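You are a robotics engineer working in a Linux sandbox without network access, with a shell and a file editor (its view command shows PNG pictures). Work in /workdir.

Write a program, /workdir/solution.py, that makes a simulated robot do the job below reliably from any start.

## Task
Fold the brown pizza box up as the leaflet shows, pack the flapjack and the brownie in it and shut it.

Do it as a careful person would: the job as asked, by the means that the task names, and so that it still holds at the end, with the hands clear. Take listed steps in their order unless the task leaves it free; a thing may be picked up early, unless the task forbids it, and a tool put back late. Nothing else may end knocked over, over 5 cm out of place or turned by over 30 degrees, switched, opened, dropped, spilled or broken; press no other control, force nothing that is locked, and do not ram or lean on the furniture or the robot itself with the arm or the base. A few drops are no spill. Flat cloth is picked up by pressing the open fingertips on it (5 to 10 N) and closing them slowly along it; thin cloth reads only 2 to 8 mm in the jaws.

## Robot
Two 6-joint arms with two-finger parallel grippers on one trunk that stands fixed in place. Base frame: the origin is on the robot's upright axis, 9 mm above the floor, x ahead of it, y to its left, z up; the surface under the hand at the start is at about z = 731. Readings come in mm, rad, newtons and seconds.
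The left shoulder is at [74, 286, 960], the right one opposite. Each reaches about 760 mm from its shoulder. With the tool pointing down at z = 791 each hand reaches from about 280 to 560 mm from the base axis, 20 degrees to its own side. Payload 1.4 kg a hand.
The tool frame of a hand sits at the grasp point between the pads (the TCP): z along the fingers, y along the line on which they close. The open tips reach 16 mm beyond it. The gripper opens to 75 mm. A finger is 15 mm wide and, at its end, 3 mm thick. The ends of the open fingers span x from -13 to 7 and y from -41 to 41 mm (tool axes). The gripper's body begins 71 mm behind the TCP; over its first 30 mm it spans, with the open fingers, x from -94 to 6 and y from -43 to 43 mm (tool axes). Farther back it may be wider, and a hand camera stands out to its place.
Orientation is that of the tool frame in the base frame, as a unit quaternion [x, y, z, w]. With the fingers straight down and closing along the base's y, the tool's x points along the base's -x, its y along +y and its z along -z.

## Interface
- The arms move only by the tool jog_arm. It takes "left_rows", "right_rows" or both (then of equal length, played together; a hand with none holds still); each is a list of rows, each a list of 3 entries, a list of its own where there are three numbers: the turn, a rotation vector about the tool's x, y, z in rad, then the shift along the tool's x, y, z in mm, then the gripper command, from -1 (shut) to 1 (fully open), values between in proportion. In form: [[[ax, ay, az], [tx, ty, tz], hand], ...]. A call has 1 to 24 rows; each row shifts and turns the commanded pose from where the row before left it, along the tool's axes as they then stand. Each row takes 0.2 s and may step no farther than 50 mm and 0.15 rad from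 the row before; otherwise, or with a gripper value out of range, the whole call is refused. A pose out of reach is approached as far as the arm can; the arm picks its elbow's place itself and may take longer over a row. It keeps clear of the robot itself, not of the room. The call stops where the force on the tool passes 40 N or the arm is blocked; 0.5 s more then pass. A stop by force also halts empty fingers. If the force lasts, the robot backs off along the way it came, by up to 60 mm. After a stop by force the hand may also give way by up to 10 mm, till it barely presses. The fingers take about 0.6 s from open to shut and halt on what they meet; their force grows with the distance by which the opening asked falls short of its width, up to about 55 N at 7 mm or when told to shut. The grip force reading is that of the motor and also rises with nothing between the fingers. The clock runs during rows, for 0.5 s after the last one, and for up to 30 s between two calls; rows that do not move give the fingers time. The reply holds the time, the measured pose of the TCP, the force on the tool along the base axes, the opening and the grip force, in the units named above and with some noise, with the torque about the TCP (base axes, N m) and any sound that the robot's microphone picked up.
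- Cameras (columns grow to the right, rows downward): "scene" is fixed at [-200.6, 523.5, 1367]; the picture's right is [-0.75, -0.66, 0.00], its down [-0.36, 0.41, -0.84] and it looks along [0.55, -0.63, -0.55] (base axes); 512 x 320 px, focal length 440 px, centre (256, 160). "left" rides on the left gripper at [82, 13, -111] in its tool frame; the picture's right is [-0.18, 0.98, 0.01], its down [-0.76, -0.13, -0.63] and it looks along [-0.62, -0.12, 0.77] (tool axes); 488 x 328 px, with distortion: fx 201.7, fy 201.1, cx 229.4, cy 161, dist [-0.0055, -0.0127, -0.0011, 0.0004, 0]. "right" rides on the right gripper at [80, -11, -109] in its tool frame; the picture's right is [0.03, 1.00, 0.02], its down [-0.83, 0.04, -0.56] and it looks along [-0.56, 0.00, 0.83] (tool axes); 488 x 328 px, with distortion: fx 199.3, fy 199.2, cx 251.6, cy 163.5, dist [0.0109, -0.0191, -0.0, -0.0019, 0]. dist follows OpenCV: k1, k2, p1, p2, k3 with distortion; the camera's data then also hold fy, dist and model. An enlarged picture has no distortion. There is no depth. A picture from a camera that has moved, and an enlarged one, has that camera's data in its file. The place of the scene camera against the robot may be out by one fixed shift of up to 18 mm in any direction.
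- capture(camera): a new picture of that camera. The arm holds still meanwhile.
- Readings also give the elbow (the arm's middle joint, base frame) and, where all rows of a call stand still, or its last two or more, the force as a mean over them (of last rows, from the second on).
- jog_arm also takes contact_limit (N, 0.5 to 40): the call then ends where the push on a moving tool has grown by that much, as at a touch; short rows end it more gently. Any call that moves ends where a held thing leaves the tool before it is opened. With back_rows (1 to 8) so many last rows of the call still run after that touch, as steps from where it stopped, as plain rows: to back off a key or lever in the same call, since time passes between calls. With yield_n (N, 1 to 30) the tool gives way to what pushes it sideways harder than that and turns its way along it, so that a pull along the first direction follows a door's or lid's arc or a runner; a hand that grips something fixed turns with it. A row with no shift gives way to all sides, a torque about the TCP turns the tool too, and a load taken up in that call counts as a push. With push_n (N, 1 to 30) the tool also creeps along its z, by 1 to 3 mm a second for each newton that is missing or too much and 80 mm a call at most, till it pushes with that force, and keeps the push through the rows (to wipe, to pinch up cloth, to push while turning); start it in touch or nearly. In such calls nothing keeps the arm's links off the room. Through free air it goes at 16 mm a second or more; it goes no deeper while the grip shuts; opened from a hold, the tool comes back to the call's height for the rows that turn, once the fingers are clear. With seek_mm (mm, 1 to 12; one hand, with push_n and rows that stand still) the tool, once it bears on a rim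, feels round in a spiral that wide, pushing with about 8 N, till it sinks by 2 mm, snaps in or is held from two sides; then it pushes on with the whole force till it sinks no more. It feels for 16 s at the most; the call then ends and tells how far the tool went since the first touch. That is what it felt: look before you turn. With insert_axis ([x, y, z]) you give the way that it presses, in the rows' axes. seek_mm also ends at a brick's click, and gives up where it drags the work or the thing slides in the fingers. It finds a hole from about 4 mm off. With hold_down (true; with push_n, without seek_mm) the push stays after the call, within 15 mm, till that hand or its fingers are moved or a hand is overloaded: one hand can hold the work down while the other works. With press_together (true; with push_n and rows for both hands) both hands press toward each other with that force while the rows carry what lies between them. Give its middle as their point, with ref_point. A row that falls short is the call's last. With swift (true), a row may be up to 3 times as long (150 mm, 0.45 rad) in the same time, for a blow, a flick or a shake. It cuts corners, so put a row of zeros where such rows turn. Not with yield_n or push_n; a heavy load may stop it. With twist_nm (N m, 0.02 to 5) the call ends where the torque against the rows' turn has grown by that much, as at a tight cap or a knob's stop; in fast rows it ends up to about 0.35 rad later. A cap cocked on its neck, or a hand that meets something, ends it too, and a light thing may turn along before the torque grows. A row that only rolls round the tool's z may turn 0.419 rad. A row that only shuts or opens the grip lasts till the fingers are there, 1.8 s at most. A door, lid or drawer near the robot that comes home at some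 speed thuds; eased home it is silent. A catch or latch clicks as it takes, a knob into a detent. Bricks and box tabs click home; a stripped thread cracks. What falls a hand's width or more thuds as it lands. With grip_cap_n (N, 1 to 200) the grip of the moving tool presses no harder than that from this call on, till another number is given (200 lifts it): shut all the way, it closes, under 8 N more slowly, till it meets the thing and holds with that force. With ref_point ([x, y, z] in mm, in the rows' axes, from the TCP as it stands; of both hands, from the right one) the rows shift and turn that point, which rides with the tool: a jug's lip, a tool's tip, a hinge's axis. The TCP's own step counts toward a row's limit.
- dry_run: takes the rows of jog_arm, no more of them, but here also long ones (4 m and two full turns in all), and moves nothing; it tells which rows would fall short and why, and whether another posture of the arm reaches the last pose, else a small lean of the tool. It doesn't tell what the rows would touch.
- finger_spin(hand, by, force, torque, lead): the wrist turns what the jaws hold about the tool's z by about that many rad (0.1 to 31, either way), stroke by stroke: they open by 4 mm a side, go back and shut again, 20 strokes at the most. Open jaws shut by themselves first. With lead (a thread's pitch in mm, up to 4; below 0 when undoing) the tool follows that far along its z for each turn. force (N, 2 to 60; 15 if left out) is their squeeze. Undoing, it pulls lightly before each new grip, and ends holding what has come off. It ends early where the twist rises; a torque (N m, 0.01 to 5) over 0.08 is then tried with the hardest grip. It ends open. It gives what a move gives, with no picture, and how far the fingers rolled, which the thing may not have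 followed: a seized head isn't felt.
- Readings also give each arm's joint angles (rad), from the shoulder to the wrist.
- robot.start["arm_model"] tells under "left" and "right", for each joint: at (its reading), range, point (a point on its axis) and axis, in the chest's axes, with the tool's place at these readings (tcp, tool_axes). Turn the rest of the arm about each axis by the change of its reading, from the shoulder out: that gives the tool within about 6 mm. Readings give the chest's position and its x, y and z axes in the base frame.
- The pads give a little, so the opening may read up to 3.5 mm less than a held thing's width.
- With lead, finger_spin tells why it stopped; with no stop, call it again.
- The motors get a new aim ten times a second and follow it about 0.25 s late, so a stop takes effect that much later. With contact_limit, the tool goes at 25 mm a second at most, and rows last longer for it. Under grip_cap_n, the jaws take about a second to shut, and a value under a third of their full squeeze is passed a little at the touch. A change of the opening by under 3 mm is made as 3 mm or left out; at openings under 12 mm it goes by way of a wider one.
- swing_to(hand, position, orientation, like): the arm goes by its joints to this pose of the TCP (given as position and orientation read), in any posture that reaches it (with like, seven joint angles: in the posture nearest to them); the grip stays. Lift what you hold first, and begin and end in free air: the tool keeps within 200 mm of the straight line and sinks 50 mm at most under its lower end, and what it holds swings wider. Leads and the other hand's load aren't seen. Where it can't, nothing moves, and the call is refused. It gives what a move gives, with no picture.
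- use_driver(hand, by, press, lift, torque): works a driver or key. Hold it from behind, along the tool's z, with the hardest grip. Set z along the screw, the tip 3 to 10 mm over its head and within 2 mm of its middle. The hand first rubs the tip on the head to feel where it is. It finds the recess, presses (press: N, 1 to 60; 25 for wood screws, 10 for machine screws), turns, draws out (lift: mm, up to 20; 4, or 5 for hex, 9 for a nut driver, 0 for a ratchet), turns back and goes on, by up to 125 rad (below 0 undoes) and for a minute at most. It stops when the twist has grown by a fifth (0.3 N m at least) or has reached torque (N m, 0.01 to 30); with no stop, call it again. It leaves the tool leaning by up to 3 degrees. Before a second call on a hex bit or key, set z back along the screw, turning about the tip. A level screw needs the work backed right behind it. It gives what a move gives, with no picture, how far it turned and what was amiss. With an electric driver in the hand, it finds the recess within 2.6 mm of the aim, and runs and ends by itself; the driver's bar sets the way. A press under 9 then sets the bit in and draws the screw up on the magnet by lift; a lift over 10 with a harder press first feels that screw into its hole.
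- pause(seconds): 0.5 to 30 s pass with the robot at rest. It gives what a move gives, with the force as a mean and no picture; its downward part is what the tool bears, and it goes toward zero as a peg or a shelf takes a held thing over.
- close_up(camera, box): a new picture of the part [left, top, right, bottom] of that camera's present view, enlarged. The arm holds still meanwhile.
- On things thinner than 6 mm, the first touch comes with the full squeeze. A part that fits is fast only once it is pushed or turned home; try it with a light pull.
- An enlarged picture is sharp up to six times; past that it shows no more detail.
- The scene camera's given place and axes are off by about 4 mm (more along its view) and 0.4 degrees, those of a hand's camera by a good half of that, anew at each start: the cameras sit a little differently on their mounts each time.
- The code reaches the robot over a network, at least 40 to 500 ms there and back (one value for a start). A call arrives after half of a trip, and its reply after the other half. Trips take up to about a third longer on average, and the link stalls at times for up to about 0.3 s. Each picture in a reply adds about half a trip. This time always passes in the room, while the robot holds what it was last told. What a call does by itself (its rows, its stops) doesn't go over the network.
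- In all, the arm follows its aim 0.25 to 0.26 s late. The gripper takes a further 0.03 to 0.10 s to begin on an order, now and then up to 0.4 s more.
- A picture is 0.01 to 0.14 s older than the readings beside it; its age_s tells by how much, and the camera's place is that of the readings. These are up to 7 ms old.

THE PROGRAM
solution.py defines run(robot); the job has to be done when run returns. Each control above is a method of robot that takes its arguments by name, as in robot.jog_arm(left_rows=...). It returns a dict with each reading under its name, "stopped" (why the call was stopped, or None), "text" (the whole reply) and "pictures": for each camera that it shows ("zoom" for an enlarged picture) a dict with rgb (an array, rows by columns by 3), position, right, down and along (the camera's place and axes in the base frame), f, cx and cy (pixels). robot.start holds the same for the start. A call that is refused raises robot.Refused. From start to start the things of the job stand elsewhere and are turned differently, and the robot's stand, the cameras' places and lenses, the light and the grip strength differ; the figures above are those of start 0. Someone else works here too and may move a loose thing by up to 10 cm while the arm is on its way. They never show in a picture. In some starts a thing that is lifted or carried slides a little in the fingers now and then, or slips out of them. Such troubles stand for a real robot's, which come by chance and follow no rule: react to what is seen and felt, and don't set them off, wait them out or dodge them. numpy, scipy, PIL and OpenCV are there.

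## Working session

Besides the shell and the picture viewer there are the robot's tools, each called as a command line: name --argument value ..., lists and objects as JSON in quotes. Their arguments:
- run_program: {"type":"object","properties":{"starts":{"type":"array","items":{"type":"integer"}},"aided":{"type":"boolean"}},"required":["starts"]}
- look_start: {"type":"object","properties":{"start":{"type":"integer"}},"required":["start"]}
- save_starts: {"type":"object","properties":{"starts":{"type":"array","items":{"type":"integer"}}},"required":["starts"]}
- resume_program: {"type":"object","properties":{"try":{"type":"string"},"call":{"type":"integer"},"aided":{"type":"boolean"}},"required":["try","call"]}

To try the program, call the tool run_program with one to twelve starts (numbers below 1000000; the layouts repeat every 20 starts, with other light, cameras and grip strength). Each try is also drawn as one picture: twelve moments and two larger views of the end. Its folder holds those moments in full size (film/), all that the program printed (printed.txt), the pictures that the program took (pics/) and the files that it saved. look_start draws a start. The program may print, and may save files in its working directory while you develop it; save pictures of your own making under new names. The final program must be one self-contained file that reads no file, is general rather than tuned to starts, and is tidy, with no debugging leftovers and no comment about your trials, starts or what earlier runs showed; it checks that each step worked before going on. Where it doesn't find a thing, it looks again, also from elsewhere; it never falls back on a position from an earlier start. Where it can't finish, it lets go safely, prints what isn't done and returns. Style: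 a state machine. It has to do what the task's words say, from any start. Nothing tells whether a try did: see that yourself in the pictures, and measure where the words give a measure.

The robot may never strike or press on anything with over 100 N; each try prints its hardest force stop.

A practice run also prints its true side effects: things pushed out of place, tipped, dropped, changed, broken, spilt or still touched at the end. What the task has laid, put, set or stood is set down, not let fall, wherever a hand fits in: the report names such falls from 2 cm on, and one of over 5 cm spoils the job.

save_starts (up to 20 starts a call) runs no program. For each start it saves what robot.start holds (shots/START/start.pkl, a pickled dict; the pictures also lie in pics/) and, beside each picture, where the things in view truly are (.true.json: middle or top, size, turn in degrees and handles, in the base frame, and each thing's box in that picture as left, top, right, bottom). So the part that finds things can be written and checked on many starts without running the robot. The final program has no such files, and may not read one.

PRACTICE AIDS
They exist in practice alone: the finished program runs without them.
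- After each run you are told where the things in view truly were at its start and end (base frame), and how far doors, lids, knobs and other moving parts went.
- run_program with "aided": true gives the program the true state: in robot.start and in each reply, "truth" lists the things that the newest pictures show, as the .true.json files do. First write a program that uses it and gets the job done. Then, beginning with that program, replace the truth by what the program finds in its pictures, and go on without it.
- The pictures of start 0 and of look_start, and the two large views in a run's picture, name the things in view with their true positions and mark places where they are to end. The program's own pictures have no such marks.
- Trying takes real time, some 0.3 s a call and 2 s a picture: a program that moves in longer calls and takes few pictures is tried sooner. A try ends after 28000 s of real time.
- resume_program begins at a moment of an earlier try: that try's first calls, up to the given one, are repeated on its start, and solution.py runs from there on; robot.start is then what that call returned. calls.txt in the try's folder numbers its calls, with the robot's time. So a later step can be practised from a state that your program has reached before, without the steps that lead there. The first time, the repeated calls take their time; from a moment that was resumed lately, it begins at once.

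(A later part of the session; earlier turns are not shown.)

```bash
cd /workdir && cat dev/fold.py
```

```text
from look import *  #DEV

CREASE_MOMENT = 200.0       # N mm that it takes to bend a long crease
TILTS = (0, 10, -10, 20, -20, 30, -30, 40, -40)
FRONT = ("front", "top", "inner")
LOCKED = dict.fromkeys(FRONT + ("side+", "side-", "front ear+", "front ear-"), 90.0)
WALL = SIDE_END - SIDE_U
SHUT, TIGHT, LOOSE = 1.0, 9.3, 12.5         # openings; the last two are for the double front wall
HEEL = np.array([-94.0, 0.0, -71.0])        # the corner of the gripper's body


def sprung_back(angle):
    """About where a crease comes to rest after it was bent so far."""
    return 0.57 * (angle - 8)


def on_panel(radius, angle):
    """Place (outward from the crease, above the table) on the outer face of a panel at this angle."""
    return polar(radius, angle) + CARD / 2 * np.array([sin(angle), 1 - cos(angle)])


class Stance(namedtuple("Stance", "rig name along tilt facing lean", defaults=(0, 0, 1, 0))):
    """A way for a hand to stand astride a crease that lies on the table, with an outer and an inner finger."""
    def __repr__(self): return str(self[1:])  #DEV

    def axes(self):
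        """Outward, up and along the crease, from the table under it."""
        _, point, direction, _ = PANELS[self.name]
        out = np.array([*direction, 0.0])
        along = np.cross(out, UP)
        return self.rig.box() @ frame(np.c_[out, UP, along], np.r_[point, 0] + self.along * np.abs(along))

    def finger(self, width, which=1):
        """The lower inner corner of the outer (1) or inner (-1) fingertip, in the hand's axes."""
        return TIP + [-5 * np.sign(self.tilt * self.facing), which * self.facing * width / 2, 0]

    def way(self, place, lean, width, push=(0, 0), which=1, opening=None, step=5.0, touch=None):
        """That fingertip at a place (outward, up), the hand's top leaning outward by some degrees."""
        axes, at = self.axes(), self.finger(width, which)
        y, z = self.facing * np.array([cos(lean), -sin(lean), 0]), -np.array([sin(lean), cos(lean), 0])
        R = np.c_[np.cross(y, z), y, z] @ turn([0, np.radians(self.tilt) * self.facing, 0])
        return Way(axes @ frame(R, np.r_[place, 0] - R @ at), width if opening is None else opening,
                   axes[:3, :2] @ push, step, at, touch)

    def leading(self, place, push=(0, 0), step=5.0, width=SHUT):
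        """The back of the inner fingertip at a place."""
        return self.way(place + np.array([2.5, 0]), self.lean, width, push, -1, step=step)

    def swing_axes(self, angle):
        """Onward, toward the crease and along it, for a panel at this angle."""
        return self.axes()[:3, :3] @ turn([0, 0, np.radians(angle + 90)])

    def on_edge(self, shape, bite):
        """The place that lies a bite past the inner wall's edge, for these angles of the three front creases."""
        T = inverse(self.axes()) @ self.rig.box() @ panel_frames(dict(zip(FRONT, shape)))["inner"]
        return apply(T, (0, INNER_END, 0))[:2] - polar(bite, max(90 - self.lean, sum(shape)))


def stances(rig, name, alongs=(0,), leans=(0,)):
    return [Stance(rig, name, along, tilt, facing, lean)
            for tilt, lean, along, facing in product(TILTS, leans, alongs, (1, -1))]


def pressing_pose(rig, place, heading, tilt, facing, height=CARD):
    """Both open fingertips on a place of the blank, the hand's top tilted toward a heading."""
    back = np.array([cos(heading), sin(heading), 0])
    z = -cos(tilt) * UP - sin(tilt) * back
    y = facing * np.cross(UP, back)
    R = np.c_[np.cross(y, z), y, z]
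    return rig.box() @ frame(R, np.r_[place, height] - R @ (TIP - [4 * facing * (tilt > 0), 0, 0]))


def pressing_options(arm, places):
    sign = 1 if arm.side == "left" else -1
    return [(place, sign * heading, tilt, facing) for tilt, place, heading, facing
            in product((0, 15, 30, 38, 45), places, (90, 115, 65, 140, 40, 180), (1, -1))]


def press_down(rig, arm, way):
    rig.go(arm, Way(frame(origin=12 * UP) @ way.pose, step=15), Way(way.pose, step=4),
           Way(way.pose, push=-4 * UP, step=2), Way(way.pose, push=way.push[:3], step=8))


def take_stand(rig, arm, plan, options, places, force, angles=None, brace=0):
    """Brings the working hand over its first waypoint and has the other one press the box down at one of the
    places, out of the way of the panels at these angles and perhaps braced. Gives the option that was chosen."""
    def hold(option):
        return [Way(pressing_pose(rig, *option), 50, brace - force * UP, touch=()), Way(pressing_pose(rig, *option, 85), 50)]

    holder = rig.other(arm)
    with rig.supposing(angles or {}):
        option, holding = rig.choose_both(arm, plan, options, hold, pressing_options(holder, places))
    approach(rig, arm, plan(option)[0])
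    rig.hover(holder, hold(holding)[0], first=False)
    press_down(rig, holder, hold(holding)[0])
    return option


def drag_box(rig, to):
    """Slides the flat blank toward a place with the open fingertips pressed on its floor."""
    arm = rig.right

    def plan(option):
        shift = lying(*to, TABLE) @ inverse(rig.box())
        pose, above = pressing_pose(rig, *option), pressing_pose(rig, *option, 85)
        return [Way(pose, FULL_OPEN, -14 * UP, touch=()), Way(shift @ pose, FULL_OPEN, -14 * UP, on_box=True),
                Way(above, FULL_OPEN), Way(shift @ above, FULL_OPEN, on_box=True)]

    option = rig.choose(arm, plan, pressing_options(arm, [(0, -40), (0, 0), (40, -40)]))
    approach(rig, arm, plan(option)[0])
    first, last = plan(option)[:2]
    press_down(rig, arm, first)
    before, path = apply(arm.pose(), TIP), last.pose[:3, 3] - first.pose[:3, 3] + (1e-3, 0, 0)
    shares = np.linspace(0, 1, int(np.linalg.norm(path) / 35) + 2)[1:]
    axes = np.c_[unit(path), np.cross(UP, unit(path)), UP]
    rig.follow(arm, [Way(blend(first.pose, last.pose, share), step=5) for share in shares], [axes] * len(shares),
               (0, -5, -14), (14, 5, -14), (2, 0, -14), 3)
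    rig.box_moved(5, 0.05, rig.places[-1] + (apply(arm.pose(), TIP) - before) * [1, 1, 0])
    rig.lift_off(arm)


def pinch_side(rig, name, to):
    """Takes a standing side between the fingers, which sets it upright, with room to slide the box to a place.
    Gives the hand's poses here and there."""
    arm, out = rig.right, WALL * cos(min(rig.angles[name], 85)) + 12

    def plan(stance):
        shift = lying(*to, TABLE) @ inverse(rig.box())
        here = [stance.way((out, height), stance.lean, out + 18, step=10, touch=(name,)) for height in (85, 30)]
        here.append(stance.way((1.5, 20), stance.lean, CARD, opening=SHUT, touch=(name,)))
        return here + [Way(shift @ way.pose, 36, on_box=True) for way in here[::2]]

    stance = rig.choose(arm, plan, stances(rig, name, (0, -20, 20), (-2,)))
    approach(rig, arm, plan(stance)[0])
    _, astride, pinching, _, there = plan(stance)
    rig.expect({name: rig.angles[name] + 4})
    rig.go(arm, astride, grip_cap_n=200)
    rig.trim(arm, 2)
    rig.go(arm, pinching, rest=3)
    return pinching.pose, there.pose


def carry_box(rig, to):
    """Takes the box by its standing far side and slides it to a place (x, y, yaw)."""
    arm, (here, there) = rig.right, pinch_side(rig, "side+", to)
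    hold, raised = inverse(arm.pose()) @ rig.box(), frame(origin=4 * UP)
    rig.go(arm, Way(raised @ here, step=2), Way(raised @ there, step=5))
    rig.trim(arm, 2)
    moved = arm.pose() @ hold
    rig.box_moved(4, 0.03, [*moved[:2, 3], np.arctan2(moved[1, 0], moved[0, 0])])
    rig.go(arm, Way(there, step=2), Way(there, 36, step=4))
    rig.lift_off(arm)


def straighten(rig, name):
    """Holds a side that leans outward upright for a while."""
    arm, (here, _) = rig.right, pinch_side(rig, name, rig.places[-1])
    rig.trim(arm, 2)
    debug("straight", name, watch(rig))  #DEV
    rig.wait(30)
    rig.go(arm, Way(here, 36, step=2))
    rig.lift_off(arm)


def pry_up(rig, name, to_angle):
    """Lifts a flat panel's edge off the table. The inner finger presses the blank down and draws its cut edge to the
    outer one, which then gets as low as it can and pinches it, and the hand rolls about the inner one."""
    arm, depth, load = rig.right, depth_of(name), (-0.5, -28)
    edge = depth + 6

    def standing(stance, height, lean=2.4, force=0.0, span=FULL_OPEN, opening=FULL_OPEN, step=8):
        return Way(stance.way((edge, height), lean, span).pose, opening, -force * UP, step, touch=())

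    def rolled(stance, angle, span, closed, push=load):
        reach = on_panel(depth, angle) - (depth - span, CARD)
        return stance.way((edge - span, CARD), -np.degrees(np.arctan2(reach[1], reach[0])), span, push, -1, span - closed, 4.5)

    def plan(stance):
        return [standing(stance, 0, 4, 28), rolled(stance, to_angle, depth + 12, 0), standing(stance, 85)]

    def outer_share():
        return 0.5 + stance.axes()[:3, 2] @ arm.torque / (28 * arm.width)

    stance = rig.choose(arm, plan, stances(rig, name, (0,) if name == "inner" else (0, -25, 25)))
    rig.expect({name: rig.angles[name]})
    for lean in (2.4, 3.0, 1.8, 2.4):
        approach(rig, arm, plan(stance)[0])
        rig.go(arm, standing(stance, 8, lean, step=12), grip_cap_n=13)
        rig.trim(arm, 1.2)
        rig.go(arm, standing(stance, 0, lean, step=3), standing(stance, 0, lean, 28))
        log = ['%.2f' % outer_share()]  #DEV
        rig.go(arm, standing(stance, 0, lean, 28, opening=FULL_OPEN - 14), rest=3)
        span = arm.width
        log += [gauge(rig, arm, stance), '%.2f' % outer_share()]  #DEV
        for more in (0.7, 1.3, 1.9, 2.5):
            rig.go(arm, standing(stance, 0, lean + more, 28, span, span - 0.7), rest=2)
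            log += ['%.2f' % outer_share()]  #DEV
            if outer_share() > 0.85:
                break
        log += [gauge(rig, arm, stance), '|']  #DEV
        rig.go(arm, standing(stance, 0, lean + more, 28, span, depth - 2, 100), rest=3)
        span = arm.width
        log += [gauge(rig, arm, stance), '%.2f' % outer_share()]  #DEV
        held = span > depth + 1
        for angle, closed in ((9, 9), (15, 10), (22, 12), (to_angle, 17)):
            if held:
                rig.go(arm, rolled(stance, angle, span, closed))
                held, reached = arm.width > span - closed + 3, angle
                log += [gauge(rig, arm, stance)]  #DEV
        if span > depth + 1:
            rig.go(arm, rolled(stance, 0.55 * reached, span, 7), rolled(stance, 0.55 * reached, span, -3, (0, -4)))
        rig.lift_off(arm)
        rig.box_moved(4, 0.02, rig.places[-1] + 4 * stance.axes()[:3, 0])
        debug("pry", name, *log, "rest", watch(rig))  #DEV
        if span > depth + 1 and reached == to_angle:
            return rig.expect({name: 18})


def bend_over(rig, name, alongs, holds, to_angle, dwell):
    """Pushes a panel whose edge is off the table round its crease and keeps it there for some seconds,
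    while the other hand holds the blank."""
    arm, depth, begin, width = rig.right, depth_of(name), rig.angles[name], 45
    bite = min(depth * sin(begin), 14)

    def at(stance, angle, push=0.0):
        place = on_panel(depth, angle) - (0, bite) if angle < 80 else on_panel(depth - 13, angle)
        return stance.way(place, stance.lean, width, polar(push, angle + 90))

    def behind(stance, height):
        return stance.way((depth * cos(begin) + 7, height), stance.lean, width, step=12)

    def plan(stance):
        return [behind(stance, 85), at(stance, begin, 6), at(stance, 90, 8), at(stance, to_angle, 14)]

    stance = take_stand(rig, arm, plan, stances(rig, name, alongs, (12, 5)), holds, 18, {name: 0.87 * to_angle})
    rig.expect({name: max(sprung_back(to_angle), begin + 5)})
    low = depth * sin(begin) - bite
    rig.go(arm, behind(stance, low + 6))
    rig.trim(arm, 1.5)
    rig.go(arm, stance.way((depth * cos(begin) + 2, low), stance.lean, width, (0, -2 * (low < 2)), step=1.5))
    angles = np.linspace(to_angle, begin + 8, max(int((to_angle - begin) / 16), 0) + 1)[::-1]
    reached = rig.follow(arm, [at(stance, angle) for angle in angles], map(stance.swing_axes, angles),
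                         (3, 0, -2), (20, 4, 2), (CREASE_MOMENT / depth, 3 * (begin < 50), 0))
    debug("bent", name, watch(rig))  #DEV
    if reached >= len(angles) - 1:
        rig.wait(dwell)
        rig.go(arm, *[at(stance, angle) for angle in np.linspace(to_angle, 0.48 * to_angle + 8, 4)])
    rig.lift_off(arm)
    rig.lift_off(rig.other(arm))


def ear_way(rig, name, angle, heading, tilt, lift=0.0):
    """Shut fingertips against the outer face of an ear: low and far out, or its side wall would fold instead."""
    _, (u, v), (_, end), _ = PANELS[name]
    T = panel_frames({**rig.angles, name: angle})[name]
    z = -cos(tilt) * UP - sin(tilt) * np.array([cos(heading), sin(heading), 0])
    y = unit(np.cross(z, [cos(heading), sin(heading), 0]))
    R = turn([0, 0.12 * np.sign(u) * cos(angle), 0]) @ np.c_[np.cross(y, z), y, z]
    offsets = (FINGER[:, :3] - TIP) * [1, 0, 1] @ R.T
    reach = (offsets @ T[:3, 2])[offsets[:, 2] < 26].max() + 4
    tip = apply(T, [np.sign(u) * (SIDE_U + 16), v + end * (depth_of(name) - 12), -reach])
    return Way(rig.box() @ frame(R, tip + lift * UP - R @ TIP), SHUT, step=5 + lift, touch=(name, PANELS[name][0]))


def tuck_ear(rig, name, arm, to_angle):
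    """Swings an ear into the box while the other hand holds it. The fingers lead with their straight edge,
    or are tilted till their sloping one is steep."""
    end, angles = PANELS[name][2][1], np.linspace(rig.angles[name] - 16, to_angle, 9)

    def plan(option):
        return [ear_way(rig, name, angles[0], *option, 55)] + [ear_way(rig, name, a, *option) for a in angles[::4]]

    options = ([(off - 90 * end, tilt) for tilt in (0, 12, -10) for off in (0, 15, -15, 30, -30)]
               + [(off + 90 * end, tilt) for tilt in (26, 34) for off in (0, 20, -20, 40, -40, 65, -65, 90, -90)])
    option = take_stand(rig, arm, plan, options, [(0, -55 * end), (0, -80 * end)], 12)
    rig.expect({name: sprung_back(to_angle)})
    rig.go(arm, Way(ear_way(rig, name, angles[0], *option).pose, step=8), grip_cap_n=200)
    rig.trim(arm, 2)
    rig.go(arm, *[ear_way(rig, name, angle, *option) for angle in angles[1:]])
    rig.trim(arm, 2)
    debug("ear", name, watch(rig))  #DEV
    rig.go(arm, *[ear_way(rig, name, to_angle - back, *option) for back in (25, 50)])
    rig.lift_off(arm)
    rig.lift_off(rig.other(arm))


def front_shape(rig):
    return [rig.angles[name] for name in FRONT]


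def rolling(stance, shape, force=0.0):
    """The inner finger on the inner wall, and the outer one close behind the front wall, lest this gives way."""
    stance = stance._replace(lean=np.interp(sum(shape), (160, 240), (stance.lean, 2)))
    place = stance.on_edge(shape, 10)
    wall = np.array([on_panel(radius, shape[0]) - place for radius in range(51, 0, -5)])
    beside = wall @ polar(1, 90 - stance.lean) > min(-6, wall[1] @ polar(1, 90 - stance.lean))
    width = (wall[beside] @ polar(1, -stance.lean)).max() + 3
    return stance.leading(place, polar(force, sum(shape) + 90), width=max(width, SHUT))


def heeled(stance, lean=0, opening=LOOSE, force=0):
    """Both walls held loosely near one end, the hand tilted so that its heel lies on their ridge. Leaning into
    the box, it draws the inner wall's foot toward the front wall."""
    pose = stance._replace(tilt=27).way((2.5 - 36 * sin(lean), 15), lean, LOOSE).pose
    return Way(pose, opening, -force * UP, 3, HEEL, on_box=True)


def stand_before_front(rig, locking=False):
    def plan(stance):
        ways = [stance.leading((110, 85)), stance.leading(stance.on_edge(shape, 0) + (10, 0)),
                stance.leading(stance.on_edge((95, 46, 44), 11), (-2, -8))]
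        return ways + [rolling(stance, (70, 26, 26)), rolling(stance, (82, 44, 58), 12), rolling(stance, (88, 52, 104), 8),
                       stance.way((2, 15), 0, 18), heeled(stance)] * locking

    shape = front_shape(rig)
    options = stances(rig, "front", leans=(24,))
    if locking:
        options = [Stance(rig, "front", along, tilt, 1, 24) for tilt, along in product((0, 7, -7), (-55, -45, -62))]
    return take_stand(rig, rig.left, plan, options, [(0, -45), (-25, -45), (0, -125)], 16, dict.fromkeys(FRONT, 90))


def raise_front(rig):
    """Lifts the front by the inner wall's edge till the front wall is upright, and curls the two creases on it."""
    arm, stance, begin = rig.left, stand_before_front(rig), front_shape(rig)
    bite = min(stance.on_edge(begin, 0)[1] - 1, 12)
    touch = stance.on_edge(begin, bite)
    shapes = [(front, 12, 10) for front in (6, 16, 28, 44, 60, 78) if front > begin[0] + 4]
    shapes = np.maximum(shapes + [(93, 17, 14), (95, 30, 22), (95, 42, 32), (95, 46, 44)], (0, begin[1] + 6, begin[2] + 6))
    rig.expect({"front": 55, "top": 24, "inner": 22})
    rig.go(arm, stance.leading(touch + (9, 5), step=12), grip_cap_n=200)
    rig.trim(arm, 1.5)
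    rig.go(arm, stance.leading(touch + (6, 0)), stance.leading(touch, (-2, 0)))
    rig.follow(arm, [stance.leading(stance.on_edge(shape, bite)) for shape in shapes],
               [stance.swing_axes(sum(shape)) for shape in shapes], (1, -1, -2), (10, 2.5, 2), (2, 1.5, 0))
    rig.go(arm, stance.leading((-10, 84)), stance.leading((45, 84)), stance.leading((70, 95)))
    rig.lift_off(arm, 120)
    rig.lift_off(rig.right)


def unroll_front(rig):
    """Sweeps a tightly curled front flat again: rolled in as it is, it would drag the ears along."""
    arm, stance = rig.left, stand_before_front(rig)
    inside = min(stance.on_edge(front_shape(rig), 0)[0], 0) - 30
    rig.expect({"front": 12, "top": 10, "inner": 22})
    rig.go(arm, stance.leading((110, 110), step=14), stance.leading((inside, 100), step=14), stance.leading((inside, 42), step=10))
    rig.go(arm, *[stance.leading(*way) for way in (((10, 36), (2, 0)), ((45, 28), (3, -1)), ((72, 18), (3, -4)), ((84, 4), (1, -8)))])
    debug("unrolled", watch(rig))  #DEV
    rig.go(arm, stance.leading((84, 30)))
    rig.lift_off(arm)
    rig.lift_off(rig.right)


def roll_and_lock(rig):
    """Rolls the inner wall down over the ears and takes both walls between the fingers. The gripper's heel then
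    presses on their ridge while the fingers close, till the tabs click into their slots."""
    arm, stance, begin = rig.left, stand_before_front(rig, True), front_shape(rig)
    shapes = [(front, 0, 0) for front in (25, 40, 55) if front > begin[0] + 8]
    shapes += [(70, 26, 26), (78, 33, 35), (81, 39, 46), (82, 44, 58), (83, 46, 74), (85, 48, 89), (88, 52, 104)]
    shapes = np.maximum(shapes, np.minimum((0, begin[1] + 5, begin[2] + 8), (0, 44, 85)))
    near = rolling(stance, np.subtract(begin, (6, 0, 10)))
    rig.heard = ""
    rig.expect({"front": 52, "top": 33, "inner": 70})
    rig.go(arm, stance.leading((80, 105), step=14), Way(frame(origin=20 * UP) @ near.pose, near.opening, step=12), near,
           grip_cap_n=200)
    rig.trim(arm, 1.5)
    rolled = rig.follow(arm, [rolling(stance, shape) for shape in shapes], [stance.swing_axes(sum(shape)) for shape in shapes],
                        (1, 0, -2), (20, 2.5, 2), (3, 0.5, 0))
    if rolled >= len(shapes) - 1:
        holding = stance.way((2.5, 15), 0, LOOSE, step=3)
        rig.go(arm, holding, rest=4)
        tell(rig, 'pinched', arm)  #DEV
        rig.lift_off(rig.right)
        rig.go(arm, heeled(stance))
        rig.go(arm, heeled(stance, -3, force=13))
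        for force, grip in product((21, 27, 32), ((-3, LOOSE), (-8, LOOSE), (-4, TIGHT), (0, LOOSE))):
            if rig.heard.count("click") < 2:
                rig.go(arm, heeled(stance, *grip, force), rest=4)
                tell(rig, 'F %d %s' % (force, grip[0]), arm)  #DEV
        rig.go(arm, heeled(stance), holding, stance.way((10, 20), 0, 28), rest=3)
    else:
        rig.go(arm, *[rolling(stance, shape) for shape in shapes[rolled::-1]], near)
    if "click" in rig.heard:
        rig.lock(LOCKED)
    rig.lift_off(arm, 115)
    rig.lift_off(rig.right)


def lid_end(rig):
    """Where the flap's crease is, from the back wall's foot."""
    return polar(WALL, rig.angles["back"]) + polar(LID_V - FLAP_V, rig.angles["back"] + rig.angles["lid"])


def lift_lid(rig):
    """Takes the flat lid by its flap and swings it up, so that its end stays off the table."""
    arm, begin, flap = rig.right, max(rig.angles["back"] + rig.angles["lid"], 0), rig.angles["flap"]

    def on_flap(stance, slope, radius=18, gap=0):
        frames = panel_frames({"back": slope / 6, "lid": 5 * slope / 6, "flap": flap})
        place = apply(inverse(stance.axes()) @ rig.box() @ frames["flap"], (0, FLAP_V - radius, -gap))
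        return stance.way(place[:2], 90 - slope - flap, CARD + 2 * gap, opening=SHUT + 2 * gap, step=8)

    def plan(stance):
        return [on_flap(stance, begin, 95, 14), on_flap(stance, begin, gap=14), on_flap(stance, 62), on_flap(stance, 20, 60, 14)]

    stance = take_stand(rig, arm, plan, stances(rig, "back", (0, 25, -25)), [(0, 12)], 10)
    rig.expect({"lid": 20, "back": 0})
    rig.go(arm, on_flap(stance, begin, 55, 14), grip_cap_n=200)
    rig.trim(arm, 2)
    rig.go(arm, on_flap(stance, begin, gap=14), on_flap(stance, begin), rest=3)
    rig.go(arm, *[on_flap(stance, slope) for slope in np.linspace(begin, 62, 7)])
    debug("lid", watch(rig))  #DEV
    rig.go(arm, *[on_flap(stance, slope) for slope in (48, 34, 20)], on_flap(stance, 20, gap=14), rest=2)
    rig.go(arm, on_flap(stance, 20, 60, 14))
    rig.lift_off(rig.left)


def raise_back(rig):
    """Reaches under the lid with shut fingers, wedges them under its crease and pushes the back wall upright."""
    arm, begin = rig.right, rig.angles["back"]

    def plan(stance):
        return [stance.leading((255, 85)), stance.leading((235, 14)), stance.leading((50, 5)),
                stance.leading(on_panel(40, 92), (-8, 0))]

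    stance = take_stand(rig, arm, plan, stances(rig, "back", leans=(54, 50)), [(0, 12), (0, 40)], 22, {"back": 90, "lid": 3})
    rig.expect({"back": 33, "lid": 22})
    under = [(WALL, 0) + polar(*place) for place in ((147, 5), (145, 25), (135, 45), (110, 62), (25, 62))]
    rig.go(arm, stance.leading((250, 14), step=15), *[stance.leading(place, step=14) for place in under], grip_cap_n=200)
    if begin < 8:
        rig.trim(arm, 1.5)
        rig.go(arm, stance.way((56, 0), stance.lean, SHUT, (0, -3)), stance.way((51, 0), stance.lean, SHUT, (-6, -2), step=4))
    angles = [angle for angle in (10, 22, 36, 50, 64, 78, 92) if angle > min(begin, 60)]
    rig.follow(arm, [stance.leading(polar(50, a) + (0, 3) if a < 30 else on_panel(44, a)) for a in angles],
               map(stance.swing_axes, angles), (2, 1, -2), (11, 6, 2), (4, 6, 0))
    rig.wait(10)
    rig.go(arm, stance.leading(polar(44, 60), step=8), stance.leading((70, 35), step=12), stance.leading((215, 80), step=20))
    rig.lift_off(rig.left)


def shut_lid(rig):
    """The right hand pushes the back wall upright with one finger and lays the lid over with the other. The left
    one backs the box meanwhile, then pushes the flap in behind the front wall, and the lid is pressed home."""
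    left, right = rig.arms
    behind = max(lid_end(rig)[0] + 45, 110)

    def backing(stance):
        return [stance.leading((16, 85)), stance.leading((16, 32), step=12), stance.way((20, 56), 12, SHUT)]

    def closing(stance):
        return [stance.way((behind, 85), 50, 30), stance.way((behind, 30), stance.lean, 30, step=14),
                stance.way((2, 36), stance.lean, FULL_OPEN), stance.way((2, 36), 10, FULL_OPEN, (-6, -10))]

    def laid_over(lean, push):
        way = back.way((1, 37), lean, FULL_OPEN, push)
        return Way(way.pose, FULL_OPEN, way.push[:3], 5, back.finger(FULL_OPEN, -1))

    with rig.supposing({"back": 90, "lid": 90}):
        front, back = rig.choose_both(left, backing, stances(rig, "front", leans=(38,)),
                                      closing, stances(rig, "back", leans=(66, 58)))
    approach(rig, left, backing(front)[0])
    rig.travel(right, right.joints_for(closing(back)[0].pose), 30)
    rig.expect({"back": 88, "lid": 93, "flap": 85})
    rig.go(left, backing(front)[1], grip_cap_n=200)
    rig.trim(left, 2)
    rig.go(left, front.leading((1, 32), (-1, 0)))
    rig.go(right, closing(back)[1], back.way((110, 30), back.lean, 30, step=12),
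           *[back.way((out, 30), back.lean, FULL_OPEN, step=8) for out in (110, 45)], grip_cap_n=200)
    rig.go(right, *[back.way(on_panel(37, a), back.lean, FULL_OPEN, polar(a / 18, a + 90), step=3) for a in (55, 70, 82, 92)])
    tell(rig, 'upright', right)  #DEV
    rig.go(right, *[back.way((1, 37), lean, FULL_OPEN, (-6, 0), step=4) for lean in (48, 34, 20)], rest=3)
    rig.go(right, back.way((1, 37), 20, FULL_OPEN, (-1, 0)))
    tell(rig, 'eased', right)  #DEV
    rig.go(left, front.leading((18, 36)))
    front = front._replace(lean=12)
    rig.go(left, front.leading((22, 56)))
    rig.trim(left, 1.5)
    snap(rig, (0, 40, 50), 200)  #DEV
    rig.follow(left, [front.leading((out, 56)) for out in (8, 0, -6, -11)], [front.swing_axes(90)] * 4,
               (0, -1, -2), (8, 1, 2), (1, 0, 0), 2.5)
    tell(rig, 'pushed', left)  #DEV
    snap(rig, (0, 40, 50), 200)  #DEV
    for lean, force in ((16, 2), (13, 5)):
        rig.go(right, laid_over(lean, (-3, -force)))
    tell(rig, 'pressed', right)  #DEV
    rig.go(left, front.leading((-8, 56)), front.leading((15, 58)))
    for force in (5, 8):
        rig.go(right, laid_over(8, (-1, -force)))
    tell(rig, 'home', right)  #DEV
    rig.go(right, back.way((1, 37), 8, FULL_OPEN), back.way((12, 45), 8, FULL_OPEN))
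    rig.lift_off(right, 110)
    rig.lift_off(left, 110)
    rig.wait(5)
```

```bash
cd /workdir && cat dev/rig.py
```

```text
from belief import *  #DEV
from clear import *  #DEV
from collections import Counter
from contextlib import contextmanager, suppress

PARKED = np.array([-0.25, 0.1, 1.6, 1.3, 1.57, 0.0])
RAISED = np.array([0.25, 1.45, 1.25])       # shoulder, elbow and wrist with the hand high above everything
ARMS_APART, AIMS_APART = 24.0, 15.0
MOST_LACK = 13.0
MOST_STRAIN = 0.42      # rad by which a joint can be held back before its motor gives up


class Rehearsed(Exception):
    """Ends the rehearsal of a stroke, with the room that the hands would lack."""


class Rig(Belief):
    """Moves both arms and keeps them clear of each other, of the robot, of the box and of the other things."""

    def __init__(self, robot):
        super().__init__(robot.start)
        self.robot, self.heard, self.things = robot, "", {}
        self.rehearsing, self.chosen = False, Counter()

    # Motion

    def jog(self, aims, checked, **options):
        """Makes one call of the robot, unless it tells beforehand that a row would fall short."""
        before = {arm: arm.aim for arm in aims}
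        rows = {arm.side + "_rows": [arm.row(*aim) for aim in its] for arm, its in aims.items()}
        if checked and "fall short" in self.robot.dry_run(**rows)["text"]:
            debug('! dry', self.robot.dry[:150], round(sphere_gap(*[arm_spheres(a, a.aim, a.opening) for a in self.arms])))  #DEV
            for arm in aims:
                arm.let_be()
                arm.aim = before[arm]
            raise OutOfReach("a hand would come too near to the robot")
        reply = self.robot.jog_arm(**rows, **options)
        for arm in self.arms:
            arm.read(reply)
        if reply.get('heard'): debug('! sound', reply['heard'])  #DEV
        self.heard += reply.get("heard") or ""
        return reply

    def send(self, aims, rest=1, checked=True, **options):
        """Plays the arms' aims together, and some rows of rest. Card that springs away from a finger stops
        the robot as a lost load would; the move then goes on from there."""
        aims = {arm: arm.spaced(its) for arm, its in aims.items()}
        count = max(map(len, aims.values())) + rest
        aims = {arm: its + its[-1:] * (count - len(its)) for arm, its in aims.items()}
        for first in range(0, count, 24):
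            reply = self.jog({arm: its[first:first + 24] for arm, its in aims.items()}, checked, **options)
            stopped = reply["stopped"] or ""
            if "left the tool" in stopped and not (self.left.holding or self.right.holding):
                debug('!', stopped[:60])  #DEV
                row = re.search(r"row (\d+)", stopped)
                done = first + (int(row[1]) - 1 if row else 0)
                remaining = {arm: aims[arm][done:] if arm in aims else [(arm.aim, arm.opening)] for arm in self.arms}
                for arm in self.arms:
                    arm.aim = arm.q.copy()
                return self.send(remaining, 1, checked, **options)
            if stopped or "out of reach" in reply["text"]:
                for arm in self.arms:
                    arm.let_be() if stopped else self.reset(arm)
                raise Trouble("a move was cut short: %s" % (stopped or "out of reach"))

    def play(self, steps, **options):
        for arm, its in steps.items():
            if min(arm.chain.margin(q) for q, _, _ in its) < 0.005:
                debug(min((q for q, _, _ in its), key=arm.chain.margin).round(2).tolist())  #DEV
                raise OutOfReach("the %s hand can't reach" % arm.side)
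        self.send({arm: arm.aims(its) for arm, its in steps.items()}, **options)

    def go(self, arm, *ways, **options):
        self.play({arm: arm.lines(ways)}, **options)

    def wait(self, seconds):
        for _ in range(int(np.ceil(seconds / 30))):
            reply = self.robot.pause(seconds=float(seconds / np.ceil(seconds / 30)))
            for arm in self.arms:
                arm.read(reply)

    def reset(self, arm):
        """Tells the robot anew, as an absolute pose, that an arm is meant to be where it is."""
        debug('! reset', arm.side, (1000 * (arm.aim - arm.q)).round())  #DEV
        arm.let_be()
        T = arm.chain.pose(arm.aim)
        with suppress(self.robot.Refused):
            arm.read(self.robot.swing_to(hand=arm.side, position=T[:3, 3].tolist(), like=np.insert(arm.aim, 2, 0).tolist(),
                                         orientation=Rotation.from_matrix(T[:3, :3]).as_quat().tolist()))

    def trim(self, arm, within=0.8):
        """Nudges a hand in free air until it is where it was asked to be."""
        for _ in range(5):
            if np.linalg.norm(apply(arm.pose(), TIP) - apply(arm.goal(), TIP)) < within:
                break
            self.send({arm: [arm.trimmed_aim()]})

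    def follow(self, arm, ways, axes, low, high, force, slack=5.0):
        """Goes through the waypoints against a load, which is learned on the way in each waypoint's own axes
        and kept within bounds. The waypoints go along when the box and the hand that holds it give way.
        Gives how many of them were reached before the hand stuck or slipped off."""
        force, holder = np.array(force, float), self.other(arm)
        held = apply(holder.pose(), TIP)

        def lag_behind(way, R):
            pose = frame(origin=(apply(holder.pose(), TIP) - held) * [1, 1, 0]) @ way.pose
            return pose, R.T @ (apply(pose, way.at) - apply(arm.pose(), way.at))

        for reached, (way, R) in enumerate(zip(ways, axes)):
            pose, lag = lag_behind(way, R)
            for tries in range(12 if lag[0] > 0 or way is ways[-1] else -1, -1, -1):
                try:
                    self.go(arm, Way(pose, way.opening, R @ force, way.step, way.at))
                except OutOfReach:
                    return reached
                pose, lag = lag_behind(way, R)
                debug("follow", reached, force, lag, (pose - way.pose)[:2, 3], watch(self))  #DEV
                if abs(lag[1]) > 25:
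                    return reached
                lag[0] += max(abs(lag[1]) - 10, 0)
                give = (R.T @ arm.chain.jacobian(arm.q, way.at)[:3]) ** 2 @ (1 / STIFFNESS)
                was, force = force, np.clip(force + 0.7 * lag / give, low, high)
                if lag[0] < slack and (abs(force[1] - was[1]) * give[1] < slack or lag[0] < -slack):
                    break
                if lag[0] >= slack and (was[0] >= high[0] or not tries):
                    return reached
        return len(ways)

    # Planning

    def other(self, arm):
        return self.left if arm is self.right else self.right

    @contextmanager
    def supposing(self, angles):
        """Lets moves be planned for the box as it is going to be."""
        present, self.angles = self.angles, {**self.angles, **angles}
        try:
            yield
        finally:
            self.angles = present

    def rehearse(self, stroke, place):
        """The room that the hands would lack for a stroke if the box lay at a place. Nothing moves."""
        present, self.places[-1], self.rehearsing = self.places[-1], place, True
        try:
            stroke()
        except Rehearsed as rehearsed:
            return rehearsed.args[0]
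        finally:
            self.places[-1], self.rehearsing = present, False

    def gaps_at(self, place):
        """The distance from each of the other things if the box lay at a place."""
        frames = panel_frames(self.angles)
        outline = [apply(frames[name], [*ends[0], 0]) for name, ends in zip(LINE_PANELS, LINE_ENDS)]
        return {name: block_gap(apply(lying(*place, TABLE), outline), block) for name, block in self.things.items()}

    def can_slide(self, to):
        """Whether the box gets to a place without pushing the other things."""
        gaps = np.array([list(self.gaps_at(place).values()) for place in np.linspace(self.places[-1], to, 5)])
        return (gaps >= np.minimum(gaps[0], 8)).all()

    def cramp(self, spheres, touch=(), aloft=True):
        """By how many mm an arm would lack room from the robot, the box, the other things and the table; aloft,
        also from whatever else may lie on the table."""
        local = np.c_[apply(inverse(self.box()), spheres[:, :3]), spheres[:, 3]]
        fingers, frames = 2 * len(FINGER), panel_frames(self.angles)
        gaps = panel_gaps(local, frames)
        standing = [gaps[name][:fingers].min() for name, T in frames.items()
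                    if touch is not None and name not in touch and T[2, 2] < 0.98]
        heights = local[:, 2] - local[:, 3]
        lacks = [trunk_lack(spheres), 14 - min(gap[fingers:].min() for gap in gaps.values()),
                 58 - heights.min() if aloft else 16 - heights[fingers:].min(), 2 * (9 - min(standing, default=9))]
        lacks += [max((-5 if name == "cloth" else 6) - block_gap(spheres[:fingers], block),
                      14 - block_gap(spheres[fingers:], block))
                  for name, block in self.things.items() if name not in (touch or ())]
        self.why = lacks  #DEV
        return max(0, *lacks)

    def rate(self, arm, plan, options):
        """For each option whose waypoints, plan(option), the arm can reach: the lack of room, the option, and the
        spheres that the arm fills, truly and as it is told, which is what the robot keeps clear. Options count
        less if they come late or were chosen for this stroke before."""
        for rank, option in enumerate(options):
            worst, filled, told = 0, [], []
            for way in plan(option):
                q = arm.joints_for(way.pose)
                aim = q + arm.press_angles(q, way.push)
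                margin = min(arm.chain.margin(q), 0.1 + arm.chain.margin(aim), 0.15 + MOST_STRAIN - np.abs(aim - q).max())
                worst = max(worst, 120 * (0.15 - margin))
                if worst <= MOST_LACK:
                    filled.append(arm_spheres(arm, q, way.opening))
                    told.append(arm_spheres(arm, aim, way.opening) if way.push.any() else filled[-1])
                    worst = max(worst, trunk_lack(told[-1]), 0 if way.on_box else self.cramp(filled[-1], way.touch, False))
                if worst > MOST_LACK:
                    if os.environ.get('WHY'): print(option, len(filled), round(worst), np.round(getattr(self, "why", 0)), q.round(2).tolist())  #DEV
                    break
            else:
                worst += 2 * rank / len(options) + min(2 * self.chosen[option], 5)
                yield worst, option, [spheres[spheres[:, 3] > 2.5] for spheres in map(np.vstack, (filled, told))]

    def choose(self, arm, plan, options):
        """The first of the options that leave an arm most room to work alone; the other one is parked."""
        others = arm_spheres(self.other(arm), PARKED, FULL_OPEN)
        best, least = None, MOST_LACK + 4
        for lack, option, (spheres, _) in self.rate(arm, plan, options):
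            if os.environ.get('WHY'): print(option, lack, sphere_gap(spheres, others))  #DEV
            lack += max(0, ARMS_APART - sphere_gap(spheres, others))
            if lack < least:
                best, least = [option], lack
            if least < 2:
                break
        self.settle(best, least)
        self.park(self.other(arm))
        return best[0]

    def choose_both(self, arm, plan, options, others_plan, others_options):
        """An option for each arm, such that they can work side by side."""
        firsts, seconds = (sorted(self.rate(*its), key=lambda rated: rated[0]) for its in
                           ((arm, plan, options), (self.other(arm), others_plan, others_options)))
        best, least = None, MOST_LACK + 4
        for first, second in sorted(product(firsts[:60], seconds[:80]), key=lambda pair: pair[0][0] + pair[1][0]):
            lack = first[0] + second[0]
            if lack >= least:
                break
            for stride in (5, 1):
                if lack < least:
                    gaps = [sphere_gap(some[::stride], others[::stride]) for some, others in zip(first[2], second[2])]
                    lack = first[0] + second[0] + max(0, ARMS_APART - gaps[0], 1.5 * (AIMS_APART - gaps[1]))
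            if os.environ.get('WHY'): print('pair', first[1], second[1], round(first[0]), round(second[0]), [round(sphere_gap(*s)) for s in zip(first[2], second[2])])  #DEV
            if lack < least:
                best, least = (first[1], second[1]), lack
        self.settle(best, least)
        return best

    def settle(self, choice, lack):
        if self.rehearsing:
            raise Rehearsed(lack)
        debug("! choose", "", choice, round(lack, 1))  #DEV
        if choice is None:
            raise Trouble("the hands have no room to work")
        self.chosen.update(choice)

    def travel(self, arm, q, opening=FULL_OPEN, first=False):
        """Takes a hand through free air to these joint angles, over the box and round the other arm,
        which is parked if this one goes first and finds it in the way."""
        other = self.other(arm)
        others = arm_spheres(other, other.q, other.width)

        def raised(q, by):
            return np.r_[q[0], q[1:4] + by * (RAISED - q[1:4]), q[4:]]

        def lack(route):
            passed = (arm_spheres(arm, a + share * (b - a), opening)
                      for a, b in zip(route, route[1:]) for share in np.arange(0.05, 1, 0.1))
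            return max(max(self.cramp(spheres), ARMS_APART - sphere_gap(spheres, others)) for spheres in passed)

        best, least = None, np.inf
        for by in (0, 0.2, 0.45, 0.7, 1):
            route = [arm.wanted] + [raised(arm.wanted, by), raised(q, by)] * (by > 0) + [q]
            cost = lack(route) + 2 * by
            if cost < least:
                best, least = route, cost
            if cost < 2 * by + 1:
                break
        if first and least > 4:
            self.park(other)
            return self.travel(arm, q, opening)
        if least > 10: debug("! travel", arm.side, round(least), max([round(self.cramp(arm_spheres(arm, a + t * (b - a), opening))), i, round(t, 2), np.argmax(self.why).item()] for i, (a, b) in enumerate(zip(best, best[1:])) for t in np.arange(0.05, 1, 0.1).tolist()))  #DEV
        if least > 22:
            raise Trouble("the %s hand has no free way" % arm.side)
        self.play({arm: arm.sweep(best, opening)}, rest=2)

    def park(self, arm):
        if not np.allclose(arm.wanted, PARKED):
            self.travel(arm, PARKED)

    def hover(self, arm, way, height=85.0, first=True):
        """Takes a hand to a height over a waypoint."""
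        lift = TABLE + height - apply(way.pose, TIP)[2]
        self.travel(arm, arm.joints_for(frame(origin=lift * UP) @ way.pose), way.opening, first)

    def lift_off(self, arm, height=85.0):
        """Stops pressing, where the hand has got to, and raises it as straight as its joints allow."""
        here = frame(arm.goal()[:3, :3], (arm.pose() if arm.push.any() else arm.goal())[:3, 3])
        lift = max(TABLE + height - apply(here, TIP)[2], 10)
        steps = arm.lines([Way(frame(origin=6 * UP) @ here, step=10), Way(frame(origin=lift * UP) @ here, step=15)])
        self.send({arm: arm.aims([(arm.chain.clipped(q, 0.4), *rest) for q, *rest in steps])})
        if np.abs(arm.aim - arm.q).max() > 0.075:
            self.reset(arm)

    def back_out(self, arm):
        """Lets go of the card and draws a hand back above the box: along its fingers, or else upward."""
        for back in (-arm.pose()[:3, 2], UP, unit((0.6, 0, 1))):
            here = arm.pose()
            length = (TABLE + 100 - apply(here, TIP)[2]) / max(back[2], 0.6)
            if length > 25:
                ways = [Way(here, min(arm.width + 14, FULL_OPEN), step=4), Way(frame(origin=length * back) @ here, step=8)]
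                with suppress(Trouble):
                    self.send({arm: arm.aims(arm.lines(ways))}, checked=False)
            self.reset(arm)
            if length <= 25:
                return
```

```bash
cd /workdir && cat /tmp/bd.py; echo ------; cat /tmp/cand.py; echo ------; cat /tmp/feat.py; echo -----; cat dev/dbg.py
```

```text
import sys,glob; sys.path.insert(0,'/workdir/dev')
from pack import *
from truth import *
import pickle
ims=[]; DS=[]
for d in sorted(glob.glob('runs/069_*'))+sorted(glob.glob('runs/06[4578]_*')):
    try: R=[r for k in (0,1) for r in pickle.load(open(d+'/rec%02d.pkl'%k,'rb')) if r['kind']=='board']
    except Exception as e: continue
    if not R or 'tray bake board' not in R[0]['truth']: continue
    r=R[0]; DS.append((d,r['picture'],r['args'][0],r['truth']['tray bake board']))
pickle.dump(DS,open('my/boards.pkl','wb'))
xs, ys = np.arange(170, 680, 4.0), np.arange(-120, 480, 4.0)
for d,P,cam,t in DS[:12]:
    F=frame(origin=(TABLE + BOARD) * UP)
    red=top_view(P,redness(P),cam,F,xs,ys); im=top_view(P,P['rgb'],cam,F,xs,ys)[...,::-1]
    ims.append(np.vstack([im,np.repeat(np.uint8(255*(red<-.15))[...,None],3,2)]))
cv2.imwrite('my/t.png',np.vstack([np.hstack(ims[:6]),np.hstack(ims[6:])])); print(len(DS),{tuple(t['size']) for *_,t in DS})
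------
import sys; sys.path.insert(0,'/workdir/dev')
from pack import *
import pickle
D=[d for d in pickle.load(open('/workdir/my/bars.pkl','rb')) if not d['near']]; k=int(sys.argv[1]); out=[]; seen=set()
for d in D:
    key=(d['s'],)+tuple((d['hand'][:2,3]/20).round())+tuple(np.round([b[1,3]/30 for b in d['bars'].values()]))
    if key in seen: continue
    seen.add(key)
    if len(seen)%2!=k: continue
    P=prepare(d['P']); cam=d['hand']@d['lens']; x,y,_=apply(d['hand'],d['lens'][:3,3]+300*SIGHT)
    places=search(P,cam,BAR_RIM+(TABLE+27)*UP,x+np.arange(-140,141,4.0),y+np.arange(-160,161,4.0),np.radians(np.arange(0,180,4.0)),16)
    for p in places:
        inbox=np.abs(apply(inverse(d['box']),[*p[:2],0])[:2]).max()<90
        fit_bar(P,cam,lying(*p,TABLE+20+(3 if inbox else 10)))
    out.append((d,[(b[0],b[1]) for b in P['bars']]))
pickle.dump(out,open('/tmp/cand%d.pkl'%k,'wb')); print(len(out))
------
import sys; sys.path.insert(0,'/workdir/dev')
from pack import *
import pickle
np.set_printoptions(precision=2,suppress=True,linewidth=200)
C=sum((pickle.load(open('/tmp/cand%d.pkl'%k,'rb')) for k in(0,1)),[])
def grain(im,s,w=1.5):
    if s: im=cv2.GaussianBlur(im,(0,0),s)
    sl=cv2.Sobel(im,cv2.CV_32F,0,1)+1j*cv2.Sobel(im,cv2.CV_32F,1,0)
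    a,e=(ndimage.gaussian_filter(p,w) for p in(sl**2,np.abs(sl)**2)); return np.sqrt(np.maximum(e-np.abs(a),1e-9))
R={'flapjack':[],'brownie':[],'false':[]}; miss=0
for d,cs in C:
    P=prepare(d['P']); cam=d['hand']@d['lens']; lum=P['rgb'].astype(np.float32).mean(2); br=lum>np.percentile(lum,60)
    maps=[redness(P),speckle(P)]+[(lambda g:g/np.median(g[br]))(grain(im,s)) for im,s in((lum,0),(np.log(lum+60),0),(np.log(lum+60),.6))]
    hit=set()
    for T,m in cs:
        lab='false'
        for n,b in d['bars'].items():
            e=inverse(b)@T
            if abs(e[0,3])<9 and abs(e[1,3])<9 and abs(e[1,0])<.1: lab=n; hit.add(n)
            elif lab=='false' and abs(e[0,3])<80 and abs(e[1,3])<40: lab=None
        if lab is None or len(m)<20: continue
        face=(T,np.linspace(-55,55,40),np.linspace(-19,19,14))
        R[lab].append([m.mean(),m.reshape(4,5).mean(1).min()]+[np.percentile(top_view(P,im,cam,*face),15) for im in maps]+[d['s']])
for n,r in R.items():
    r=np.array(r); print(n,len(r))
    if n=='false': r=r[r[:,0]>.5]
    print(np.percentile(r[:,:-1],(50,90,98,100) if n=='false' else (0,5,25,50),0))
-----
from truth import *  #DEV
from viz import *  #DEV
from job import *  #DEV
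import pickle, os, copy, time, zlib, base64, io, traceback
np.set_printoptions(precision=1, suppress=True, linewidth=200)
_DBG={'n':0,'txt':[],'robot':None,'rec':[],'base':0,'troubles':0}
CK=None; OPT={}
def now():
    R=_DBG['robot']; return _DBG['base']+len(R.log)-1 if R else 0
def debug(*a):
    _DBG['txt'].append(' '.join(map(str,('[%d]'%now(),)+a)))
    if _DBG['robot'] is None: print(_DBG['txt'][-1])
class Log:
    def __init__(s,robot): s.r=robot; s.start=robot.start; s.Refused=robot.Refused; s.log=[('start',{},robot.start)]; s.truth=truth_of(robot.start); s.t=0
    def __getattr__(s,n):
        if n.startswith('__'): raise AttributeError(n)
        def f(**k):
            if len(s.log)>1 and time.time()-s.log[1][2]['wall']>OPT.get('wall',4200): raise Stop
            r=getattr(s.r,n)(**k)
            if n=='dry_run': s.dry=r['text']
            s.log.append((n,k,{**r,'pictures':{},'wall':time.time(),'cpu':time.process_time()})); s.truth=truth_of(r) or s.truth; s.t=r.get('time_s',s.t); return r
        return f
def _strip(o):
    if isinstance(o,dict): return {k:(np.zeros_like(v) if k=='rgb' else _strip(v)) for k,v in o.items()}
    return o
class _P(pickle.Pickler):
    def persistent_id(s,o):
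        if isinstance(o,Log): return 'robot'
        if callable(o) and hasattr(o,'__name__') and globals().get(o.__name__) is o and o.__module__==Log.__module__: return o.__name__
class _U(pickle.Unpickler):
    def persistent_load(s,p): return _DBG['robot'] if p=='robot' else globals()[p]
def save(state,name):
    R=_DBG['robot']
    if R is None: return
    f=io.BytesIO(); _P(f).dump((state,_strip(R.start),now(),_DBG.get('B0')))
    open('%s_%d.ck'%(name,now()),'wb').write(base64.b64encode(zlib.compress(f.getvalue())))
def restore():
    R=_DBG['robot']
    if CK is None: return None
    state,start,_DBG['base'],_DBG['B0']=_U(io.BytesIO(zlib.decompress(base64.b64decode(CK)))).load()
    if R: R.start=start
    return state
class Stop(Exception): pass
def turn_begins(job):
    R=_DBG['robot']; name=job.STATES[job.state][0]
    debug('==',name,job.turns,'t=%.0f'%(R.t if R else 0))
    if job.rig.things: save(job,name)
    if job.turns>OPT.get('turns',99): raise Stop
    if OPT.get('skip') and job.turns>dict(sides=12,ears=10,front_wall=7,inner_wall=8,lid_edges=13,back_wall=5,pack=6,shut=4).get(name,99):
        debug('! SKIP')
        if name in('shut','sides'): raise Stop
        job.state+=1; job.turns=1
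def stage_done(job):
    snap(job.rig,(0,-60,30),300,job.STATES[job.state-1][0])
    if job.STATES[job.state-1][0]==OPT.get('until'): raise Stop
def troubled(e):
    debug('! TROUBLE',str(e)[:200],[f.name for f in traceback.extract_tb(e.__traceback__)[1:]]); _DBG['troubles']+=1
    if _DBG['troubles']>OPT.get('troubles',6): raise Stop
def run(robot):
    robot=_DBG['robot']=Log(robot)
    try: main(robot)
    except Stop: pass
    finally:
        L=robot.log; debug('end t=%.0f wall=%.0f cpu=%.0f'%(robot.t,time.time()-L[min(1,len(L)-1)][2].get('wall',0),time.process_time()))
        pickle.dump(L,open('log.pkl','wb')); open('debug.txt','w').write('\n'.join(_DBG['txt'])+'\n')
        for k in range(0,len(_DBG['rec']),16): pickle.dump(_DBG['rec'][k:k+16],open('rec%02d.pkl'%(k//16),'wb'))
def main(robot):
    job=restore() or Job(robot)
    if 'only' in OPT: job.STATES=[s for s in Job.STATES if s[0] in OPT['only'].split(',')]
    if CK: job.turns=0; job.rig.worked=list(getattr(job.rig,'worked',[])); job.choices={}; job.rig.chosen=Counter()
    if not hasattr(job.rig,'locked'): job.rig.lock(LOCKED if job.state>4 else {})
    if 'do' in OPT: exec(OPT['do'])
    job.run()
def truth():
    R=_DBG['robot']; t=R.truth if R else {}
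    return true_box(t) if 'floor' in t else (None,{n:x['now'] for n,x in t.items() if 'now' in x})
def record(rig,picture,*args,kind='box'):
    R=_DBG['robot']; P={k:v for k,v in picture.items() if k not in('log','free','drawn','bars')}
    _DBG['rec'].append(dict(kind=kind,call=now(),picture=P,args=copy.deepcopy([tuple(a) if isinstance(a,Block) else a for a in args]),truth=R.truth,box=rig.box()))
def place_of(B): return np.r_[B[:2,3],np.degrees(np.arctan2(B[1,0],B[0,0]))]
def report(rig,arm,picture,f):
    B,ang=truth(); _DBG.setdefault('ang',{}).update(ang)
    debug('look',arm.side[0],'%d/%.2f'%(len(f.match),f.match.mean() if len(f.match) else 0),'%.2f'%f.weakest,'d',np.degrees(np.linalg.norm(f.shift[:3])).round(1),np.linalg.norm(f.shift[3:]).round(1),place_of(rig.box()).round(),'' if B is None else (place_of(B)-place_of(rig.box())).round())
def shape_report(rig,views):
    ang=_DBG['ang']; _DBG['rec'].append(dict(kind='shape',call=now(),views=[({k:v for k,v in p.items() if k not in('log','free','drawn')},c) for p,_,c in views],ang=dict(ang),found=dict(rig.angles),worked=rig.worked))
    debug('seen',place_of(rig.box()).round(),' '.join('%s %.0f(%.0f)'%(n,a,ang.get(n,np.nan)) for n,a in rig.angles.items() if n in rig.worked or abs(a-ang.get(n,a))>5 or abs(a-_DBG.get('was',{}).get(n,a))>5)); _DBG['was']=dict(rig.angles)
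def bar_error(rig,top):
    t=_DBG['robot'].truth; B=truth()[0]; B=_DBG['Bl']=_DBG.get('Bl') if B is None else B
    E=[]
    for n in ('flapjack','brownie'):
        if n in t and B is not None:
            d=inverse(inverse(rig.box())@top)@inverse(B)@lying(*t[n]['centre'][:2],np.radians(t[n]['yaw']),t[n]['centre'][2]+10)
            E.append((np.linalg.norm(d[:3,3]),n,np.r_[d[:3,3],(place_of(d)[2]+90)%180-90]))
    return '%s %s'%min(E)[1:] if E else ''
def snap(rig,P,w=60,tag=''):
    if not _DBG['robot']: return
    s=rig.robot.start['pictures']['scene']; P=apply(rig.box(),P); c=apply(inverse(camera_frame(s)),P)
    x,y=to_pixels(s,c); w=w*s['f']/c[2]
    try: r=rig.robot.close_up(camera='scene',box=[max(0,int(x-w)),max(0,int(y-w*.625)),min(512,int(x+w)),min(320,int(y+w*.625))])
    except rig.robot.Refused: return
    im=r['pictures']['zoom']['rgb'][...,::-1]; im=(255*(im/255.)**.8).astype('uint8'); cv2.putText(im,'%d %s'%(now(),tag),(5,20),0,.6,(255,0,0),2); cv2.imwrite('sn%04d.jpg'%now(),im)
def tell(rig,tag='',arm=None):
    if not _DBG['robot']: return
    B,ang=truth(); o=[watch(rig)]
    if B is not None: o+=['box',(place_of(B)-place_of(rig.box())).round(),'tilt',_DBG['robot'].truth['floor'].get('tilt')]
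    if arm is not None:
        I=inverse(rig.box()); o+=['tip',apply(I@arm.pose(),TIP),'err',apply(I@arm.pose(),TIP)-apply(I@arm.goal(),TIP),'F',(I[:3,:3]@arm.force).round(),'w',arm.width]
    debug(tag,*o)
def gauge(rig,arm,stance):
    if not _DBG['robot']: return ''
    return '%s/%.0f/%.0f/%.0f'%(watch(rig),arm.width,rig.robot.log[-1][2][arm.side+'_gripper_force'],stance.axes()[:3,0]@arm.force)
def watch(rig):
    if not _DBG['robot']: return ''
    ang=truth()[1]; names=list(rig.worked)
    if 'top' in names: names+=['side+','side-','front ear+','front ear-']
    if 'lid' in names: names+=['wing+','wing-']
    return ' '.join(('%.1f' if OPT.get('fine') else '%.0f')%ang.get(n,np.nan) for n in names)
```

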